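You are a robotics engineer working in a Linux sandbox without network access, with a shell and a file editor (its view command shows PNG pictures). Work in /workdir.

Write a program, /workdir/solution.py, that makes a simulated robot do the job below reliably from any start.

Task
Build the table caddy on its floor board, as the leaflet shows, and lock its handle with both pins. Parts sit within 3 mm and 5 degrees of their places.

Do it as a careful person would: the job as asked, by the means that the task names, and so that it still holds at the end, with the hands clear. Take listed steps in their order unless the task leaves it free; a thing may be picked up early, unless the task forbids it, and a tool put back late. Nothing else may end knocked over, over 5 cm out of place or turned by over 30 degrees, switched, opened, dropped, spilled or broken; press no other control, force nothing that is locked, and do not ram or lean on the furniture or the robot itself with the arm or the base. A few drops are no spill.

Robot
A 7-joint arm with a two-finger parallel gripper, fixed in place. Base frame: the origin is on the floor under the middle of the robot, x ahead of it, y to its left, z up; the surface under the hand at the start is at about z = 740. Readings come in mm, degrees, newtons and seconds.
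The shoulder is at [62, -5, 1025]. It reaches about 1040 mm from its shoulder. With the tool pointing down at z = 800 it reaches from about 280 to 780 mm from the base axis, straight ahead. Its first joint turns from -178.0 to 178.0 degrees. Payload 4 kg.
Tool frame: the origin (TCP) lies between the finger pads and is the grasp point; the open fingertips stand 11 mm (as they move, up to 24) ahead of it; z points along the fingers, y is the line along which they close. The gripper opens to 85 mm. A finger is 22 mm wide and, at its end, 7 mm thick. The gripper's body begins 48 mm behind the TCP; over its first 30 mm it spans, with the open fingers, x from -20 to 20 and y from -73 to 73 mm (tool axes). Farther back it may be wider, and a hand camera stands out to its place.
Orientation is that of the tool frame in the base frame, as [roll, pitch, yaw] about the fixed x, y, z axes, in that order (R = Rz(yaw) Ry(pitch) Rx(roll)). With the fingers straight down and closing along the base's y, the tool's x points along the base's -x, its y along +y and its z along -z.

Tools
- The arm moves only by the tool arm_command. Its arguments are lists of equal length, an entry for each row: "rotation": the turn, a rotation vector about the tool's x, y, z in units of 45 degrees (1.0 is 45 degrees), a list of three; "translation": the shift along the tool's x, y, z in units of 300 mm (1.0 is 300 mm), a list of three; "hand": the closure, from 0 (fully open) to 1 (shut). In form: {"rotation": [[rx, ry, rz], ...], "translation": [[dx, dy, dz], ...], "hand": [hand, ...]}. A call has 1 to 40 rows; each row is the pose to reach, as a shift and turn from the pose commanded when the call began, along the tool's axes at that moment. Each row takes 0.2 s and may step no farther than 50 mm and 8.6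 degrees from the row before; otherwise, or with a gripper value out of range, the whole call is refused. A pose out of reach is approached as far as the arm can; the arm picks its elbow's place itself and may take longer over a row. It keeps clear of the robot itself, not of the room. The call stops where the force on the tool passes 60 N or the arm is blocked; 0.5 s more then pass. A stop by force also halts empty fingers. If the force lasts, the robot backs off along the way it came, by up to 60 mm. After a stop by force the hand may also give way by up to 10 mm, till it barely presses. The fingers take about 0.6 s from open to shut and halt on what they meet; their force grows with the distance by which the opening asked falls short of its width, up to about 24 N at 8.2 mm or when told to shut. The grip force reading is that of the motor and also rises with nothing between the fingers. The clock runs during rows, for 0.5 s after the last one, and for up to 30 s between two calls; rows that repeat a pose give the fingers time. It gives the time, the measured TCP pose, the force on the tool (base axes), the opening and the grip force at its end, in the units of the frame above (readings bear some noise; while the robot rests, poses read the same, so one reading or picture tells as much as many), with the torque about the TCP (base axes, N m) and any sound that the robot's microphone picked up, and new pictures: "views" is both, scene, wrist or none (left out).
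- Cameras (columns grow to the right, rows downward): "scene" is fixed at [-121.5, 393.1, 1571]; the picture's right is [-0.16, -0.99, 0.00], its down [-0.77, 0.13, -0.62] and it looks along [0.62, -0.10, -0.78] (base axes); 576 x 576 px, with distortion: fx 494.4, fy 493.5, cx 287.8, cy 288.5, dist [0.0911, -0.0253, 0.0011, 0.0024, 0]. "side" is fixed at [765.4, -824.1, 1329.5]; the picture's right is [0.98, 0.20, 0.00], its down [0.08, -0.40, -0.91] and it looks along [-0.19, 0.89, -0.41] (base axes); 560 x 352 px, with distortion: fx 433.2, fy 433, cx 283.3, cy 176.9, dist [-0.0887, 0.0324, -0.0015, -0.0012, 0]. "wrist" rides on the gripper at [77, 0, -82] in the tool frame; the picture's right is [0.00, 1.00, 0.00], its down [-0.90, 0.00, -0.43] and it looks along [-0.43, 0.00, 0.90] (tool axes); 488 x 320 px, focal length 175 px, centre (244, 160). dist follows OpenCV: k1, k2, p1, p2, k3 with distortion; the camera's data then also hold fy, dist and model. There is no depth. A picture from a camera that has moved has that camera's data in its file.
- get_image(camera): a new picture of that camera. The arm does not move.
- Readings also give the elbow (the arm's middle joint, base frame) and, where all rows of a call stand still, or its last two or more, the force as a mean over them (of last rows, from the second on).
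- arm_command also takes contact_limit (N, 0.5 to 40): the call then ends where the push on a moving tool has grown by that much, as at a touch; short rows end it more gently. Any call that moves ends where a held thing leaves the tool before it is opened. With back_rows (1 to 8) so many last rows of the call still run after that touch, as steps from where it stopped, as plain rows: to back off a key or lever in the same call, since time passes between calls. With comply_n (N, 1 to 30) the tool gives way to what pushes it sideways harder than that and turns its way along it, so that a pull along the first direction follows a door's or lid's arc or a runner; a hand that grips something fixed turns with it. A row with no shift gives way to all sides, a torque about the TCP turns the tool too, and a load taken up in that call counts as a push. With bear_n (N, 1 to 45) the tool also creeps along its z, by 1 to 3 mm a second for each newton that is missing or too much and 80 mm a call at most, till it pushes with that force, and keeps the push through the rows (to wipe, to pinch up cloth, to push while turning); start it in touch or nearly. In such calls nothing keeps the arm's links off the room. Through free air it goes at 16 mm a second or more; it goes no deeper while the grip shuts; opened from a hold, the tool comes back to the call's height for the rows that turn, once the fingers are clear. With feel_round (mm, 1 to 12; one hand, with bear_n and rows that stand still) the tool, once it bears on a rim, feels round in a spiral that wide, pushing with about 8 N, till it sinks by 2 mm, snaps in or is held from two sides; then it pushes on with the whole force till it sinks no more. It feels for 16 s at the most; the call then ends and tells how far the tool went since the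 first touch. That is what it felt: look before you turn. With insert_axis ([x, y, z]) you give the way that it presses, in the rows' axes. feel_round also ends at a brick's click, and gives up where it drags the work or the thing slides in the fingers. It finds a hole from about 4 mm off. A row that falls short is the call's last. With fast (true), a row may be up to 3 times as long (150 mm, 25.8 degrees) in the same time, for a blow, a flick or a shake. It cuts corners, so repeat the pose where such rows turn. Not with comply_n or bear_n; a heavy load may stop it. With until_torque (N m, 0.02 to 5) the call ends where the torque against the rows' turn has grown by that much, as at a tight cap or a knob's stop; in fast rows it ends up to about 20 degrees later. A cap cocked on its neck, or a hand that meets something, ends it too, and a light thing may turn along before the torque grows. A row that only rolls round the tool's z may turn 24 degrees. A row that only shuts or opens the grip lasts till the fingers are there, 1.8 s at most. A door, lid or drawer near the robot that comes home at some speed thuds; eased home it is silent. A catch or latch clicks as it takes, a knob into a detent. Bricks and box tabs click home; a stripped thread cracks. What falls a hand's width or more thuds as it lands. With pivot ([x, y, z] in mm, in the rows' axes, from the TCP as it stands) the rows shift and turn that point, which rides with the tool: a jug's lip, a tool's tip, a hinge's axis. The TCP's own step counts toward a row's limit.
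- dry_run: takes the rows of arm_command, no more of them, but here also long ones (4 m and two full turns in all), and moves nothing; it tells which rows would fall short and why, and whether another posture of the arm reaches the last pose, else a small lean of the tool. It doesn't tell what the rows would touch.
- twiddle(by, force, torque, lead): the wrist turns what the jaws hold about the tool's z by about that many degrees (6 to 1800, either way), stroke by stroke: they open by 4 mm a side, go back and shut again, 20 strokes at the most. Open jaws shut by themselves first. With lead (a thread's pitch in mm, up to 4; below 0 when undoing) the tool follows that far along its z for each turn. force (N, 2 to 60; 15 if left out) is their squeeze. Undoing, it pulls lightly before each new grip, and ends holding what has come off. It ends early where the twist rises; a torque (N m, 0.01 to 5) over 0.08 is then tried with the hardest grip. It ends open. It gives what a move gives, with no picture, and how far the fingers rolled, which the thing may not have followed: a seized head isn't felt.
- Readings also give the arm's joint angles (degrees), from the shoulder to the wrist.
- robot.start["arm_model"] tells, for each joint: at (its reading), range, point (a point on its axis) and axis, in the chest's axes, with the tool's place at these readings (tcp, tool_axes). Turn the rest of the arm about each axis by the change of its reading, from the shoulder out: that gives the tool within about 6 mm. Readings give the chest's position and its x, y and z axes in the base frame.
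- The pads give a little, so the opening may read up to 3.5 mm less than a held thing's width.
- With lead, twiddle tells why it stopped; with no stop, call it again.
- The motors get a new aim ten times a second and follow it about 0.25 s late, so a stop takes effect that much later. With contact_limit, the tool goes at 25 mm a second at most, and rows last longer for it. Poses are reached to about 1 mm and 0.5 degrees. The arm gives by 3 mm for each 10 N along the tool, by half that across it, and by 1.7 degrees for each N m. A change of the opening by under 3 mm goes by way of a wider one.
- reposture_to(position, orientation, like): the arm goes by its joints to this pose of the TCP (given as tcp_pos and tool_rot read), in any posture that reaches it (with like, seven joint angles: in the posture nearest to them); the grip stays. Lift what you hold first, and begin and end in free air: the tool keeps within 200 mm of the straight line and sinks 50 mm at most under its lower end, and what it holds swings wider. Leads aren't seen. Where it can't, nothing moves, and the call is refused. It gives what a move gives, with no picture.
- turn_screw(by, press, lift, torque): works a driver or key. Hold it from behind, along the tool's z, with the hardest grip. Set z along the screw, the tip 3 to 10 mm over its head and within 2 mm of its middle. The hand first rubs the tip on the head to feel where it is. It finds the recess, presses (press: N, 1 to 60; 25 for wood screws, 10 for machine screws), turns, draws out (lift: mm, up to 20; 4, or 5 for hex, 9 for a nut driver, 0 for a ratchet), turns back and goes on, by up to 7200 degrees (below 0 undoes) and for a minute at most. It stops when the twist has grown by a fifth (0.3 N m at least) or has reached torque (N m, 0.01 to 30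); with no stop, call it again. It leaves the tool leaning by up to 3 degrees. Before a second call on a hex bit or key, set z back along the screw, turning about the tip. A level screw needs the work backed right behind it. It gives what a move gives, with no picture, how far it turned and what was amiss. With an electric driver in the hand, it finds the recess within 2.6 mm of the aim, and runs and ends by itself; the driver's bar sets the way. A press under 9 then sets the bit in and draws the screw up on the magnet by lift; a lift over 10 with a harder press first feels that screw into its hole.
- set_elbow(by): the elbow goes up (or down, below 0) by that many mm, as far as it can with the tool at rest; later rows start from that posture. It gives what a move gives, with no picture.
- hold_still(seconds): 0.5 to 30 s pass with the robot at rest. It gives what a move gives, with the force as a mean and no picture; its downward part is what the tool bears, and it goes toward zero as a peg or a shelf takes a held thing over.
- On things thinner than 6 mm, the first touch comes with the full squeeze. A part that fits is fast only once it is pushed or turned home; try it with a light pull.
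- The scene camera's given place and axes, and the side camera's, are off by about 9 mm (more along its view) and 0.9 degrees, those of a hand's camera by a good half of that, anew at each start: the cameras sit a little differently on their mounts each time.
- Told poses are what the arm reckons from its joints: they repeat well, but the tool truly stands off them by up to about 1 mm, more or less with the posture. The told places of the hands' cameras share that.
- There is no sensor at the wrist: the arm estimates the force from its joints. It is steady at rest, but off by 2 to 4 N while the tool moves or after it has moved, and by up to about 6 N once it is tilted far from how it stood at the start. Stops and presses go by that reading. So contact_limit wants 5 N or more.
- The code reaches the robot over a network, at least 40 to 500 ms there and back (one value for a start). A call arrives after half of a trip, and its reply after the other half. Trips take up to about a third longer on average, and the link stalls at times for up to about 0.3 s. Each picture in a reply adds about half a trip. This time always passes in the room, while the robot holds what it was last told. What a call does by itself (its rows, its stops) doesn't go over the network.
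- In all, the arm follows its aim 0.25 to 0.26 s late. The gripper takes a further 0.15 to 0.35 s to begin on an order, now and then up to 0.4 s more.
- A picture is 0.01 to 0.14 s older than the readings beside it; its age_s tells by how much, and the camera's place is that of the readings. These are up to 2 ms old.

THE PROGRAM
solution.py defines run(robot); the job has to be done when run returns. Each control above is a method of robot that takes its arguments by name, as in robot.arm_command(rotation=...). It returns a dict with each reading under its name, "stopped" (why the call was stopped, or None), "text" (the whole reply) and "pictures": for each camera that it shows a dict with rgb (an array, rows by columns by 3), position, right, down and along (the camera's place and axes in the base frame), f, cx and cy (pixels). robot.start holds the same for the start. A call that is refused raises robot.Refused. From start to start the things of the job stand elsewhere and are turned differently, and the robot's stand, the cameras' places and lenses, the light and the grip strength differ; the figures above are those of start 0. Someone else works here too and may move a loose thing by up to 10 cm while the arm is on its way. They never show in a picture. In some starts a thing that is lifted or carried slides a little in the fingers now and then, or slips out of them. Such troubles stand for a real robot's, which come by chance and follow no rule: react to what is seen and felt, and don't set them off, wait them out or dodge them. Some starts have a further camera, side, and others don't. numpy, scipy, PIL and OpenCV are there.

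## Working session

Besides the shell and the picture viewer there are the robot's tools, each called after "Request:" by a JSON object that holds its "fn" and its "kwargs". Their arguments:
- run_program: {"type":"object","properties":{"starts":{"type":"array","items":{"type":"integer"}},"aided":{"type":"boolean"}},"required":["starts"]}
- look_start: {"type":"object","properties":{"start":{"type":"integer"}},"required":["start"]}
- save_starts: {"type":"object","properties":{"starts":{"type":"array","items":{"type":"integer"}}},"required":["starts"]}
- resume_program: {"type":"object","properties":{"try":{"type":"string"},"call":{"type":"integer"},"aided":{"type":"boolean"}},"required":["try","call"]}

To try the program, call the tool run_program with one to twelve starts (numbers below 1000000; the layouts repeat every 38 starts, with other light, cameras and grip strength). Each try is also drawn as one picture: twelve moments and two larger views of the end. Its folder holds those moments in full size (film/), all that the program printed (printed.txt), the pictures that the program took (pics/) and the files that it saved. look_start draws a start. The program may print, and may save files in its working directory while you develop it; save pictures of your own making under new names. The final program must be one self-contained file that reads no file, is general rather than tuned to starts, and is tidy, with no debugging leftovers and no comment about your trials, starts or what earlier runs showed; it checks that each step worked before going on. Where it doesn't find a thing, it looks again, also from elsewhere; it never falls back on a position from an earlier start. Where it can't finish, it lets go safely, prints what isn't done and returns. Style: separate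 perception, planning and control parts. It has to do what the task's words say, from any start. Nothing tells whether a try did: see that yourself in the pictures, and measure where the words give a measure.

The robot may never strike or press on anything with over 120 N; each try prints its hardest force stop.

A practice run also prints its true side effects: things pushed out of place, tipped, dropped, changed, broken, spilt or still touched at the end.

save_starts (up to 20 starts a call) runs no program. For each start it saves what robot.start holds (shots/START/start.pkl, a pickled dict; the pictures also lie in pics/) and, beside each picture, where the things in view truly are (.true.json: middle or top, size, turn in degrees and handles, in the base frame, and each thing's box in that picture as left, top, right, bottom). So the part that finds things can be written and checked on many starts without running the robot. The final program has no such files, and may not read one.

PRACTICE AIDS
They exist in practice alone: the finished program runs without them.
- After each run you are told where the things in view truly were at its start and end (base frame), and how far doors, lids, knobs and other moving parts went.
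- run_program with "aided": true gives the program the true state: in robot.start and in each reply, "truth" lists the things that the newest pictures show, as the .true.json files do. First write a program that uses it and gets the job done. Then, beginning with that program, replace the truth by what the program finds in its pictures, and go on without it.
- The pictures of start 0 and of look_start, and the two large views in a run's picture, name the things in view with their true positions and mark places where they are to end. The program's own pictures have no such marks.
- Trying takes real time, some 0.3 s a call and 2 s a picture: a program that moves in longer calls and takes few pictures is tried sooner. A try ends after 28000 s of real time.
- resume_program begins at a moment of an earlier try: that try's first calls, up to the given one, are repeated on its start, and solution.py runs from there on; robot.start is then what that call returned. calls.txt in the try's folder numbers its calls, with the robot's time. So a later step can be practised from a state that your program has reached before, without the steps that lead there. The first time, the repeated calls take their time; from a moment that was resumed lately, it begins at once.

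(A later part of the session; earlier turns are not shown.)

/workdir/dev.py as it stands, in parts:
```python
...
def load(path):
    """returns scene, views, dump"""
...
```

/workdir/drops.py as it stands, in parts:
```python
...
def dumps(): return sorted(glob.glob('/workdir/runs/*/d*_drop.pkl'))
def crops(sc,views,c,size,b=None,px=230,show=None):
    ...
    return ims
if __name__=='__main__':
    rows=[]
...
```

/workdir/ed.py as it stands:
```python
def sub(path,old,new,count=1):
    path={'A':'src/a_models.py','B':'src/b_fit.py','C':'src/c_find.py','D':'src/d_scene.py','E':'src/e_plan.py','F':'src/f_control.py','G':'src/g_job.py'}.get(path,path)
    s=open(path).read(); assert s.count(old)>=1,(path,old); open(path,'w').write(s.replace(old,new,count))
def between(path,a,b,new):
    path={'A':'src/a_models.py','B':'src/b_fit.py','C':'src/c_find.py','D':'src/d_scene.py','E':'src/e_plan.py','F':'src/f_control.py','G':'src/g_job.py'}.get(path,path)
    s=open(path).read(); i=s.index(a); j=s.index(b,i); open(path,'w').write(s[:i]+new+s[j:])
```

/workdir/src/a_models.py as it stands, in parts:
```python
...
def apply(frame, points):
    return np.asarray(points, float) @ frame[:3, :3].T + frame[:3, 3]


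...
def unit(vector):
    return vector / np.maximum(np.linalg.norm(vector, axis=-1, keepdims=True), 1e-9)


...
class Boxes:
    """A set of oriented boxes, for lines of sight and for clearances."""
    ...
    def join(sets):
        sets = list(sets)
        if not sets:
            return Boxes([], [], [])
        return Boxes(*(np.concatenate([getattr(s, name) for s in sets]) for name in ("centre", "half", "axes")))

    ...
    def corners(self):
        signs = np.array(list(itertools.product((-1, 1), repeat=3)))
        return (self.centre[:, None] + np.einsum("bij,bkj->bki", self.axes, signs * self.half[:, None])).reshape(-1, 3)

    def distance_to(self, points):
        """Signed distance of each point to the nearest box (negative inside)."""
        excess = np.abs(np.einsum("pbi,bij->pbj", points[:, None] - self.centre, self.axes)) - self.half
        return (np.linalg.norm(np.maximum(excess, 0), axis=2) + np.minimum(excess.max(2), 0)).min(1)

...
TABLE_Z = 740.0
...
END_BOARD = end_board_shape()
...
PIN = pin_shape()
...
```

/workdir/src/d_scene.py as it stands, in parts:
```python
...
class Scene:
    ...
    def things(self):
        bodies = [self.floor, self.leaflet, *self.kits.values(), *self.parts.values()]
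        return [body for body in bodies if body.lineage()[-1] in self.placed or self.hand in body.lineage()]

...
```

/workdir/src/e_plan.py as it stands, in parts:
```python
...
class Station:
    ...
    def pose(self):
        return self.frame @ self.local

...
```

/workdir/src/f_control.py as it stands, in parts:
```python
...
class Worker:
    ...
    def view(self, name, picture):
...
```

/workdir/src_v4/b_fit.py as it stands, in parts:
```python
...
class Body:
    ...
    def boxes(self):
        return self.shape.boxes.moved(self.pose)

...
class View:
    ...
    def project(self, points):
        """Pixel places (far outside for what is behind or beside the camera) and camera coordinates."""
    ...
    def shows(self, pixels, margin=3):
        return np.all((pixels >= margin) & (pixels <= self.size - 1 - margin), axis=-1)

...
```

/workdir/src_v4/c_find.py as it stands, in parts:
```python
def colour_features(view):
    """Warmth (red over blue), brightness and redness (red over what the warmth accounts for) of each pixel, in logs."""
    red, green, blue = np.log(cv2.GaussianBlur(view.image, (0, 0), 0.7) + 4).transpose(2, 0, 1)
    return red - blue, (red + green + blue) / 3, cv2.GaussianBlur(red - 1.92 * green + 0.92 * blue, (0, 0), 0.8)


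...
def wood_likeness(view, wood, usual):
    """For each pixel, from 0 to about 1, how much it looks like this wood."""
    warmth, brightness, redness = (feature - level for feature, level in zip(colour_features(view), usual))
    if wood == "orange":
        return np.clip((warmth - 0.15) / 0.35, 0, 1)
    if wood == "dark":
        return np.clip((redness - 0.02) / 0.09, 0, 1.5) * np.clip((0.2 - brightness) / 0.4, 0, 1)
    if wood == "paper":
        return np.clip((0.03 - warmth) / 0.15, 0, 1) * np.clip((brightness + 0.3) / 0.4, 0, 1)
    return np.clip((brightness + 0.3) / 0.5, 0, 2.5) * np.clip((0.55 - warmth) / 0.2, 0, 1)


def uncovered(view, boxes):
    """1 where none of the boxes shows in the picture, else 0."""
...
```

View /workdir/v/a.jpg

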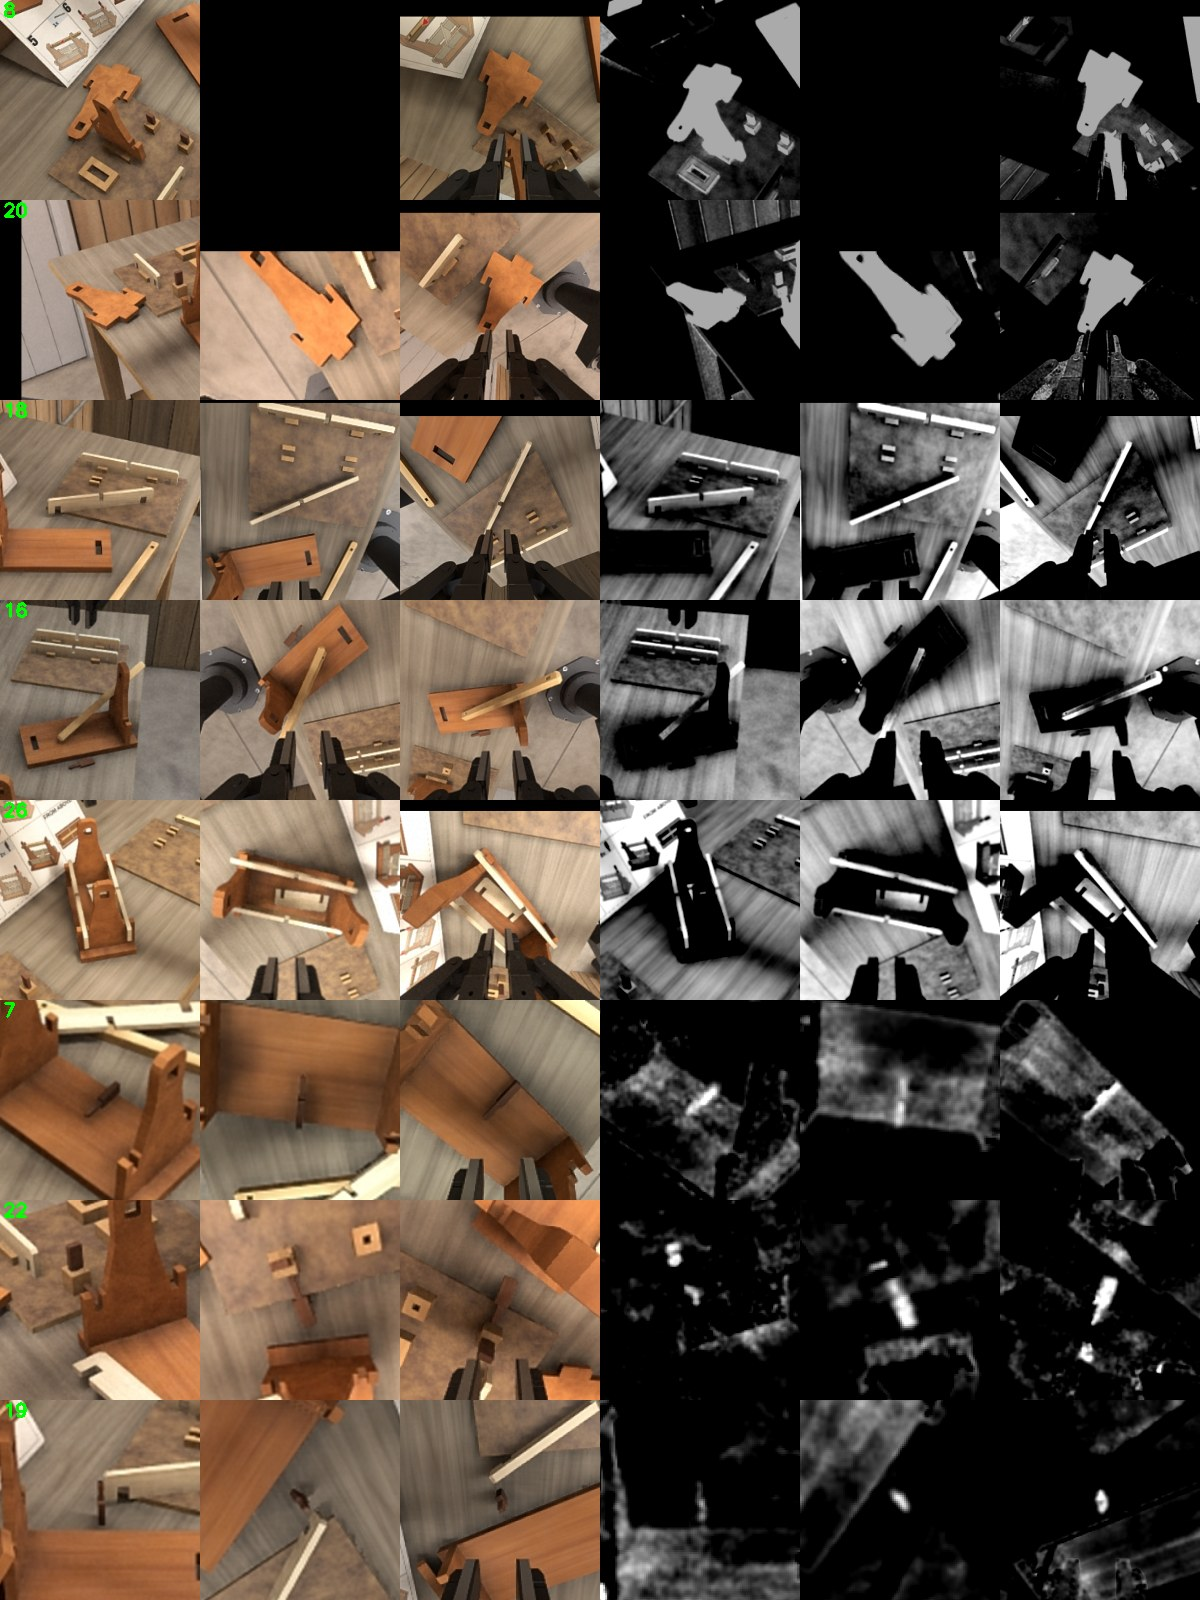

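```bash
cd /workdir && cat > t42.py <<'EOF'
from drops import *
def render(view,bodies):
    w,h=view.size; K=np.array([[view.focal[0],0,view.centre[0]],[0,view.focal[1],view.centre[1]],[0,0,1]])
    px=np.stack(np.meshgrid(np.arange(w),np.arange(h)),-1).astype(np.float32)
    pl=cv2.undistortPoints(px.reshape(-1,1,2),K,view.distortion).reshape(h,w,2); rays=np.dstack([pl,np.ones((h,w))])@view.pose[:3,:3].T; eye=view.pose[:3,3]
    depth=np.where(rays[...,2]<-0.01,(TABLE_Z-eye[2])/np.minimum(rays[...,2],-0.01),1e4); lab=np.full((h,w),-1); nz=np.ones((h,w))
    for k,b in enumerate(bodies):
        B=b.boxes()
        for c,hf,ax,co in zip(B.centre,B.half,B.axes,view.project(B.corners())[0].reshape(-1,8,2)):
            if (co<-5e3).all(): continue
            lo,hi=(np.clip(co.min(0)-2,0,view.size).astype(int),np.clip(co.max(0)+3,0,view.size).astype(int)) if (co>-5e3).all() else ((0,0),view.size)
            s=np.s_[lo[1]:hi[1],lo[0]:hi[0]]; o=(eye-c)@ax; d=rays[s]@ax; d[np.abs(d)<1e-9]=1e-9
            a,bb=(-hf-o)/d,(hf-o)/d; en=np.minimum(a,bb); e=en.max(2); l=np.maximum(a,bb).min(2); hit=(e<l)&(e>0)&(e<depth[s])
            depth[s][hit]=e[hit]; lab[s][hit]=k; nz[s][hit]=np.abs(ax[2])[en.argmax(2)][hit]
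    return depth,lab,nz,eye+rays*depth[...,None]
if __name__=='__main__':
  for i in (0,3,6,8,11,14,17,20,23,26):
    sc,views,d=load(dumps()[i]); T=sc.things(); hull=cv2.convexHull(Boxes.join(b.boxes() for b in T).corners()[:,:2].astype(np.float32))
    for v in ([v for v in views if v.name=='scene'][0],[v for v in views if v.name=='wrist'][0]):
        t=time.time(); depth,lab,nz,P=render(v,T); t=time.time()-t; un=cv2.erode(uncovered(v,v.robot_boxes),np.ones((7,7)))>0; F=np.dstack(colour_features(v))
        g=np.zeros((500,500),np.uint8); cv2.fillConvexPoly(g,((hull+500)/4).astype(np.int32),1); ij=np.clip(((P[...,:2]+500)/4).astype(int),0,499); ins=g[ij[...,1],ij[...,0]]>0
        er=lambda m:(cv2.erode(m.astype(np.uint8),np.ones((3,3)))>0)&un
        tb=er((lab<0)&ins); u=np.median(F[tb],0); s=f'{i:2d} {v.name[:2]} tab{u} sd{F[tb].std(0)}'
        for nm,sel,up in (('kit',[b for b in T if b.shape.wood=='board'],1),('flo',[sc.floor],1),('end',[b for b in T if b.shape is END_BOARD],0),('pal',[b for b in T if b.shape.wood=='pale'],1),('pas',[b for b in T if b.shape.wood=='pale'],0),('bar',[sc.bar],1),('pin',[b for b in T if b.shape is PIN],0)):
            m=er(np.isin(lab,[T.index(b) for b in sel if b in T])&((nz>0.5)==up))
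            s+=f' {nm}'+(','.join(f'{x*100:.0f}' for x in np.median(F[m],0)-u) if m.sum()>4 else '-')
        print(s.replace('  ',' ').replace('0.','.'))
EOF
python t42.py
```

```text
 0 sc tab[ .28 4.84 -.03] sd[.16 .18 .01] kit23,-18,2 flo61,-1,2 end79,-52,-1 pal-4,59,-4 pas10,-6,-4 bar19,48,-11 pin52,-90,13
 0 wr tab[ .25 4.83 -. ] sd[.17 .25 .01] kit15,-1,3 flo59,15,1 end66,-27,5 pal-10,66,-9 pas53,-85,-9 bar-5,64,-15 pin-
 3 sc tab[ .35 4.84 -.06] sd[.1 .2 .01] kit21,-11,2 flo67,-25,2 end84,-55,-2 pal-9,58,-6 pas29,-17,-5 bar8,51,-12 pin92,-143,3
 3 wr tab[ .22 4.95 -.07] sd[.07 .13 .01] kit24,-12,2 flo71,-34,2 end80,-57,1 pal- pas- bar12,42,-13 pin65,-124,7
 6 sc tab[ .32 4.88 -.05] sd[.04 .22 .01] kit21,-14,2 flo61,-2,2 end86,-56,3 pal-7,54,-7 pas24,-15,-3 bar21,14,-7 pin84,-139,7
 6 wr tab[ .25 4.69 -.07] sd[.03 .2 .01] kit20,-9,2 flo61,3,3 end128,-103,-11 pal-7,68,-4 pas24,-20,-3 bar23,20,-8 pin-
 8 sc tab[ .29 4.84 -.04] sd[.2 .22 .01] kit20,-15,3 flo65,-24,5 end96,-89,-2 pal1,51,-5 pas28,-15,-6 bar6,55,-12 pin69,-133,10
 8 wr tab[ .34 4.77 -.08] sd[.18 .17 .01] kit19,-11,3 flo65,-28,5 end- pal- pas28,-22,-4 bar9,50,-10 pin35,-70,13
11 sc tab[.24 4.89 .02] sd[.04 .19 .01] kit21,-22,3 flo63,-19,5 end80,-57,3 pal4,47,-5 pas29,-37,-4 bar25,29,-8 pin62,-119,10
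11 wr tab[.17 4.96 .04] sd[.02 .15 .01] kit18,-16,3 flo63,-9,5 end104,-89,1 pal-13,58,-6 pas30,-40,-4 bar19,42,-9 pin-
14 sc tab[ .2  4.78 -.02] sd[.04 .25 .01] kit19,-17,3 flo62,-0,2 end110,-103,-6 pal1,52,-5 pas30,-33,-3 bar21,40,-8 pin97,-159,10
14 wr tab[ .3  4.95 -.02] sd[.02 .13 .01] kit17,-20,3 flo60,-19,6 end87,-82,-0 pal-6,50,-6 pas- bar24,35,-10 pin-
17 sc tab[ .33 4.66 -.02] sd[.14 .23 .01] kit19,1,2 flo59,18,2 end69,-18,3 pal-1,71,-5 pas19,13,-5 bar16,67,-12 pin83,-124,8
17 wr tab[ .3  4.51 -.02] sd[.18 .2 .01] kit14,9,3 flo57,25,4 end76,-16,2 pal-1,84,-5 pas30,-0,-7 bar20,65,-9 pin-
20 sc tab[.29 4.93 . ] sd[.06 .23 .01] kit23,-14,1 flo63,-1,1 end102,-95,-1 pal-14,56,-7 pas21,-33,-3 bar7,47,-15 pin61,-117,13
20 wr tab[.39 4.91 .01] sd[.07 .24 .01] kit15,6,1 flo58,13,1 end100,-88,-0 pal-27,60,-10 pas25,-10,-7 bar-13,55,-21 pin75,-103,3
23 sc tab[ .28 4.81 -.06] sd[.02 .15 .01] kit21,-12,2 flo61,-26,5 end88,-78,-2 pal-2,60,-3 pas13,-5,-2 bar24,44,-10 pin58,-109,8
23 wr tab[ .28 4.81 -.08] sd[.03 .18 .01] kit21,-23,3 flo63,-12,4 end119,-96,-7 pal- pas23,-24,-2 bar- pin85,-134,6
26 sc tab[ .35 4.99 -.05] sd[.04 .21 .01] kit23,-12,-0 flo65,-52,5 end85,-57,-0 pal1,31,-2 pas14,-0,-3 bar- pin66,-103,8
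26 wr tab[ .29 5.09 -.04] sd[.04 .23 .01] kit18,-7,1 flo58,-62,3 end81,-71,2 pal2,30,-2 pas45,-50,-5 bar- pin47,-91,12
```

```bash
cd /workdir && cp -r src src_v5 && cat > e3.py <<'EOF'
from ed import *
sub('C','''    return np.clip((brightness + 0.3) / 0.5, 0, 2.5) * np.clip((0.55 - warmth) / 0.2, 0, 1)
''','''    yellowness = (-0.005 - redness) / 0.04
    return np.clip(yellowness + np.clip(brightness / 1.2, 0, 0.5), 0, 1) * np.clip((0.62 - warmth) / 0.15, 0, 1)
''')
s=open('src/c_find.py').read()
s=s.rstrip()+'''


def render(view, things):
    """The depth of the table and the known things at each pixel, and which wood shows there."""
    pixels = np.dstack(np.meshgrid(*map(np.arange, view.size))).astype(np.float32)
    matrix = np.vstack([np.column_stack([np.diag(view.focal), view.centre]), Z])
    plane = cv2.undistortPoints(pixels.reshape(-1, 1, 2), matrix, view.distortion).reshape(pixels.shape)
    rays, eye = plane @ view.pose[:3, :2].T + view.pose[:3, 2], view.pose[:3, 3]
    depth = (TABLE_Z - eye[2]) / np.minimum(rays[..., 2], -0.01)
    woods = np.full(depth.shape, "table", "U6")
    for thing in things:
        boxes = thing.boxes()
        outlines = view.project(boxes.corners())[0].reshape(-1, 8, 2)
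        for centre, half, axes, outline in zip(boxes.centre, boxes.half, boxes.axes, outlines):
            if outline.min() < -5e3 < outline.max():
                outline = np.array([(0, 0), view.size])
            (left, top), (right, bottom) = np.clip([outline.min(0) - 2, outline.max(0) + 3], 0, view.size).astype(int)
            window = np.s_[top:bottom, left:right]
            limits = (np.array([-half, half]) - (eye - centre) @ axes)[:, None, None] / (rays[window] @ axes + 1e-12)
            enter, leave = limits.min(0).max(2), limits.max(0).min(2)
            hit = (0 < enter) & (enter < leave) & (enter < depth[window])
            depth[window][hit], woods[window][hit] = enter[hit], thing.shape.wood
    return depth, woods


class Evidence:
    """Where a picture shows a wood that the known things do not account for (1), or shows that it is not there (-1)."""

    def __init__(self, view, things, wood, usual):
        self.view, (self.depth, woods) = view, render(view, things)
        clear = uncovered(view, view.robot_boxes)
        table = (woods == "table") & (clear > 0)
        usual = (usual[0], np.median(colour_features(view)[1][table]) if table.any() else usual[1], usual[2])
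        alike = cv2.dilate(np.isin(woods, LOOK_ALIKES[wood]).astype(np.uint8), np.ones((4, 4)))
        self.votes = np.minimum(2 * wood_likeness(view, wood, usual) - 1, 1 - alike) * clear

    def at(self, points):
        """The votes for these points; 0 for those that the picture does not show."""
        pixels, local = self.view.project(points)
        columns, rows = np.moveaxis(np.clip(np.round(pixels), 0, self.view.size - 1).astype(int), -1, 0)
        return self.votes[rows, columns] * (self.view.shows(pixels, 0) & (local[..., 2] < self.depth[rows, columns] + 5))


@functools.cache
def skin_of(shape, count=140):
    """Points spread evenly over a shape's surface, with their normals."""
    random, boxes = np.random.default_rng(0), shape.boxes
    areas = boxes.half.prod(1, keepdims=True) / boxes.half
    box, axis = np.divmod(random.choice(areas.size, 4000, p=areas.ravel() / areas.sum()), 3)
    normals = np.eye(3)[axis] * random.choice((-1, 1), (4000, 1))
    local = np.where(normals, normals, random.uniform(-1, 1, (4000, 3))) * boxes.half[box]
    points, normals = (np.einsum("nij,nj->ni", boxes.axes[box], vectors) for vectors in (local, normals))
    points += boxes.centre[box]
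    outer = boxes.distance_to(points + normals) > 0.7
    points, normals, chosen = points[outer], normals[outer], [0]
    distance = np.full(len(points), np.inf)
    while len(chosen) < count:
        last = chosen[-1]
        distance = np.minimum(distance, np.linalg.norm(points - points[last], axis=1) + 40 * (normals @ normals[last] < -0.5))
        chosen.append(distance.argmax())
    return points[chosen], normals[chosen]


def search_poses(evidence, shape, centre, radius, count):
    """The poses, however tilted, in which a shape covers most of the wood that is unaccounted for.

    Starts from the points that several pictures vote for. Returns (share covered, pose), best first.
    """
    random, (skin, normals) = np.random.default_rng(0), skin_of(shape)
    skin, length = skin - shape.middle, np.max(shape.high - shape.low)
    names = [item.view.name for item in evidence]
    weights = [1.0 if name == "wrist" else 1 / names.count(name) for name in names]

    def merits(middles, rotations):
        points, facing = middles[:, None] + skin @ rotations.transpose(0, 2, 1), normals @ rotations.transpose(0, 2, 1)
        total = 0
        for item, weight in zip(evidence, weights):
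            shown = np.maximum(np.einsum("nki,ni->nk", facing, unit(item.view.pose[:3, 3] - middles)), 0)
            total = total + weight * np.mean(shown * item.at(points), axis=1)
        return 4 * total / sum(weights) - 0.03 * np.maximum(TABLE_Z - 3 - points[..., 2].min(1), 0)

    cell = max(3.0, radius / 55)
    ticks = np.arange(-radius, radius + 1, cell)
    grid = np.stack(np.meshgrid(centre[0] + ticks, centre[1] + ticks, TABLE_Z + np.arange(3, 200, cell)), axis=-1).reshape(-1, 3)
    votes = np.array([weight * item.at(grid) for item, weight in zip(evidence, weights)])
    chances = np.maximum(votes.sum(0) + np.minimum(votes, 0).sum(0) - 1.05, 0) ** 2
    if np.count_nonzero(chances) < 3:
        return []
    hull = grid[random.choice(len(grid), 500, p=chances / chances.sum())] + random.uniform(-cell, cell, (500, 3)) / 2
    pairs = cKDTree(hull).query_pairs(0.9 * length, output_type="ndarray")
    apart = np.linalg.norm(hull[pairs[:, 0]] - hull[pairs[:, 1]], axis=1)
    chances = np.minimum(apart, length / 2) / np.bincount(pairs.ravel())[pairs].sum(1)
    first, second = hull[random.permuted(pairs[random.choice(len(pairs), 6000, p=chances / chances.sum())], axis=1).T]
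    along = unit(second - first)
    across = unit(np.cross(along, random.normal(size=along.shape)))
    rotations = np.roll(np.stack([along, across, np.cross(along, across)], axis=-1), shape.long_axis.argmax(), axis=-1)
    spare = length - np.linalg.norm(second - first, axis=1, keepdims=True)
    middles = (first + second) / 2 + along * spare * random.uniform(-0.5, 0.5, spare.shape)
    scores = merits(middles, rotations)
    for keep, size in ((120, 0.05), (90, 0.04), (70, 0.03), (50, 0.02), (40, 0.014), (30, 0.01), (30, 0.007), (count, 0)):
        order, chosen = np.argsort(-scores)[:1500], []
        marks = (middles[order, None] + skin[:8] @ rotations[order].transpose(0, 2, 1)).reshape(len(order), -1)
        while len(order) and len(chosen) < keep:
            chosen.append(order[0])
            other = np.linalg.norm(marks - marks[0], axis=1) > 0.15 * length
            order, marks = order[other], marks[other]
        middles, rotations, scores = middles[chosen], rotations[chosen], scores[chosen]
        if size:
            steps = random.normal(size=(2, len(chosen), 24, 3)) * random.uniform(0.3, 1.3, (2, len(chosen), 24, 1)) * size
            steps[:, :, 0] = 0
            turns = Rotation.from_rotvec((steps[1] * (2.5 + 8 * shape.long_axis)).reshape(-1, 3)).as_matrix()
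            middles = (middles[:, None] + steps[0] * length).reshape(-1, 3)
            rotations = np.repeat(rotations, 24, axis=0) @ turns
            scores = merits(middles, rotations)
    return [(score, pose(middle, rotation) @ pose(-shape.middle)) for score, middle, rotation in zip(scores, middles, rotations)]


'''
s=s.replace('def colour_features(view):','''LOOK_ALIKES = {"orange": ["orange", "paper", "dark"], "dark": ["dark"], "pale": ["pale", "yellow", "paper"],
               "yellow": ["pale", "yellow", "paper"]}


def colour_features(view):''',1)
open('src/c_find.py','w').write(s)
EOF
python e3.py; tail -5 src/b_fit.py | cat -A | cut -c1-60 | tail -3; cat > t43.py <<'EOF'
from drops import *
rows=[]
for i in eval(sys.argv[1]):
    f=dumps()[i]; sc,views,d=load(f); name,spot,nfar,c=d['extra']; b=sc.B[name]
    if not c: continue
    sel=[[v for v in views if v.name=='scene'][0],[v for v in views if v.name=='wrist'][0],[v for v in views if v.name=='wrist'][-1]]
    show=lambda v:np.repeat((Evidence(v,sc.things(),b.shape.wood,sc.usual[v.name]).votes*127+128).astype(np.uint8)[...,None],3,2)
    size=110 if b.shape is PIN else 220; c=np.array(c[0]['centre'],float)
    r=crops(sc,sel,c,size,px=200)+crops(sc,sel,c,size,px=200,show=show)
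    cv2.putText(r[0],f'{i}',(3,16),0,0.6,(0,255,0),2); rows.append(np.hstack(r))
cv2.imwrite('v/a.jpg',np.vstack(rows)[...,::-1],[1,88])
EOF
time python t43.py "[3,18,16,26,11,7,25]"
```

```text
    return found / max(tried, 1), tried$
$
$
real	0m3.743s
user	0m3.561s
sys	0m0.240s
```

View /workdir/v/a.jpg

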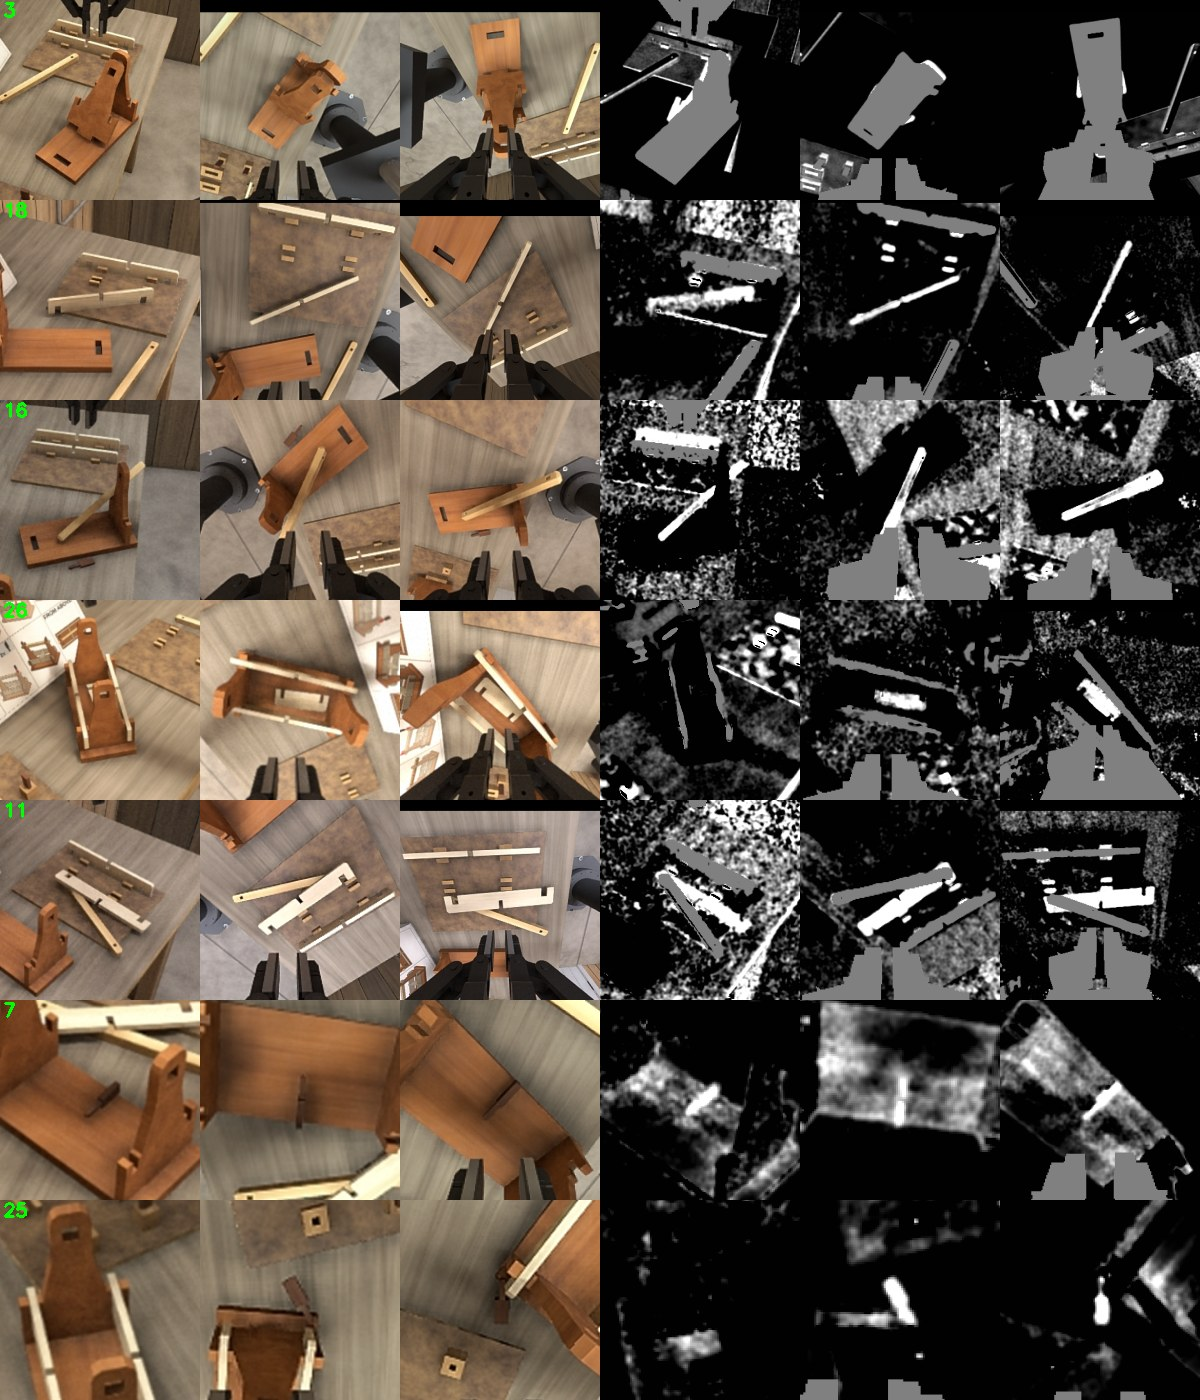

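```bash
cd /workdir && cat > e4.py <<'EOF'
from ed import *
between('C','        table = (woods == "table")','        alike = ','''        corners = Boxes.join(thing.boxes() for thing in things).corners() * (1, 1, 0) + TABLE_Z * Z
        among = view.project(np.random.default_rng(0).choice(corners, (2, 1500)).mean(0))[0]
        columns, rows = among[view.shows(among)].astype(int).T
        table = (woods[rows, columns] == "table") & (clear[rows, columns] > 0)
        if table.sum() > 30:
            usual = tuple(np.median(feature[rows[table], columns[table]]) for feature in colour_features(view))
''')
sub('C','''    yellowness = (-0.005 - redness) / 0.04
''','''    yellowness = (-0.008 - cv2.GaussianBlur(redness, (0, 0), 1.0)) / 0.04
''')
EOF
python e4.py; cat > t44.py <<'EOF'
from drops import *
done={}
for i in eval(sys.argv[1]):
    f=dumps()[i]; sc,views,d=load(f); name,spot,nfar,c=d['extra']; b=sc.B[name]
    if not c: continue
    c=np.array(c[0]['centre'],float); out=f'{i:2d} {name[:9]:9s}'
    for vs,cen,rad in ((views[:nfar],spot,240),(views,c+(15,-10,0),130)):
        t=time.time(); ev=[Evidence(v,sc.things(),b.shape.wood,sc.usual[v.name]) for v in vs]
        R=search_poses(ev,b.shape,cen,rad,10); t=time.time()-t
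        out+=f' |{t:4.1f}s '+' '.join(f'{s:.2f}/{np.linalg.norm(apply(T,b.shape.middle)-c):.0f}' for s,T in R[:5]).ljust(42)
    print(out,flush=True)
EOF
python t44.py "range(28)"
```

```text
 0 end board | 2.5s 0.61/19 0.61/12 0.60/13 0.59/16 0.59/21    | 5.3s 0.69/6 0.68/13 0.68/5 0.68/12 0.68/13     
 1 divider   | 2.5s 1.16/5 1.15/3 1.10/5 1.09/3 1.09/6         | 5.1s 1.05/4 1.03/6 1.01/2 0.99/4 0.98/3        
 2 pin 1     | 2.6s 0.66/20 0.66/23 0.66/21 0.65/20 0.65/19    | 5.2s 0.75/20 0.75/18 0.75/21 0.75/20 0.74/19   
 3 end board | 2.3s 0.14/32 0.13/25 0.13/16 0.12/26 0.12/22    | 5.0s 0.08/24 0.08/15 0.07/8 0.07/32 0.07/26    
 4 side rail | 2.4s 0.72/4 0.68/3 0.67/8 0.67/8 0.65/5         | 4.9s 0.90/3 0.86/7 0.81/3 0.81/4 0.79/5        
 5 pin 2     | 2.5s 0.81/3 0.81/2 0.80/3 0.80/3 0.79/6         | 4.9s 0.94/3 0.93/2 0.93/3 0.92/3 0.92/3        
 6 side rail | 2.6s 0.17/7 0.16/7 0.15/12 0.15/9 0.15/9        | 5.3s 0.45/7 0.44/5 0.40/10 0.38/6 0.38/14      
 7 pin 1     | 2.5s 0.96/5 0.95/5 0.94/2 0.94/4 0.93/6         | 5.0s 1.00/3 0.98/5 0.98/3 0.98/3 0.98/4        
 8 end board | 2.5s 0.92/4 0.91/5 0.85/13 0.85/5 0.84/9        | 5.3s 1.15/4 1.12/5 1.06/4 1.06/7 1.05/2        
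10 pin 1     | 2.5s 0.98/3 0.98/3 0.97/3 0.97/5 0.96/4         | 4.9s 1.10/4 1.10/2 1.08/3 1.08/4 1.08/3        
11 side rail | 2.7s 0.67/4 0.65/11 0.62/12 0.62/10 0.62/5      | 5.0s 0.83/5 0.75/6 0.73/2 0.73/11 0.73/6       
12 pin 2     | 2.4s 0.90/4 0.89/5 0.89/6 0.88/6 0.88/5         | 4.7s 1.06/3 1.03/6 1.03/4 1.02/4 1.02/4        
13 handle ba | 2.2s 1.06/8 1.04/2 1.03/4 1.02/2 1.01/2         | 4.3s 1.06/4 1.04/2 1.01/4 0.99/2 0.98/12       
14 side rail | 2.4s 0.41/3 0.40/5 0.37/8 0.36/5 0.36/2         | 4.9s 0.30/10 0.30/4 0.30/4 0.29/4 0.28/6       
15 pin 2     | 2.5s 0.88/2 0.87/3 0.86/1 0.86/2 0.86/1         | 5.1s 1.00/2 0.98/2 0.97/2 0.97/1 0.96/1        
16 handle ba | 2.5s 0.72/304 0.69/316 0.67/290 0.67/307 0.67/316 | 4.6s 0.78/3 0.77/2 0.75/5 0.73/6 0.72/2        
17 end board | 2.4s 0.46/7 0.46/6 0.43/11 0.43/4 0.41/2        | 4.6s 0.56/7 0.53/8 0.52/4 0.51/3 0.49/12       
18 side rail | 2.3s 0.23/8 0.22/5 0.21/9 0.20/14 0.20/5        | 4.7s 0.20/8 0.19/14 0.19/6 0.16/8 0.16/17      
19 pin 2     | 2.7s 0.81/99 0.81/100 0.80/101 0.80/98 0.80/97  | 5.0s 0.50/104 0.49/101 0.49/102 0.49/116 0.49/118
20 end board | 2.4s 0.91/2 0.91/2 0.87/5 0.84/8 0.82/11        | 4.8s 1.11/2 1.08/2 1.05/7 1.04/6 1.03/9        
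21 side rail | 2.5s 0.95/5 0.94/3 0.93/6 0.86/8 0.84/3         | 5.0s 1.08/4 1.03/6 1.02/5 1.00/5 0.98/5        
22 pin 2     | 2.5s 0.74/2 0.73/2 0.73/3 0.73/4 0.72/3         | 4.7s 0.89/3 0.89/4 0.88/3 0.88/4 0.88/2        
23 divider   | 2.2s 0.72/3 0.72/8 0.72/4 0.70/7 0.68/3         | 5.0s 0.81/5 0.77/5 0.77/5 0.77/3 0.76/3        
24 handle ba | 2.6s 0.94/3 0.94/4 0.93/4 0.91/12 0.91/3        | 5.2s 1.03/8 0.99/4 0.96/3 0.96/1 0.93/3        
25 pin 1     | 2.4s 0.88/2 0.88/4 0.87/3 0.87/5 0.87/5         | 4.4s 0.91/1 0.91/2 0.91/4 0.90/3 0.90/2        
26 divider   | 2.3s 0.44/346 0.44/341 0.43/350 0.43/352 0.42/346 | 5.0s 0.32/15 0.31/14 0.30/11 0.30/15 0.29/14   
27 pin 2     | 2.3s 0.56/307 0.54/308 0.54/309 0.53/307 0.53/305 | 5.0s 0.25/18 0.24/16 0.24/16 0.24/16 0.24/18   
```

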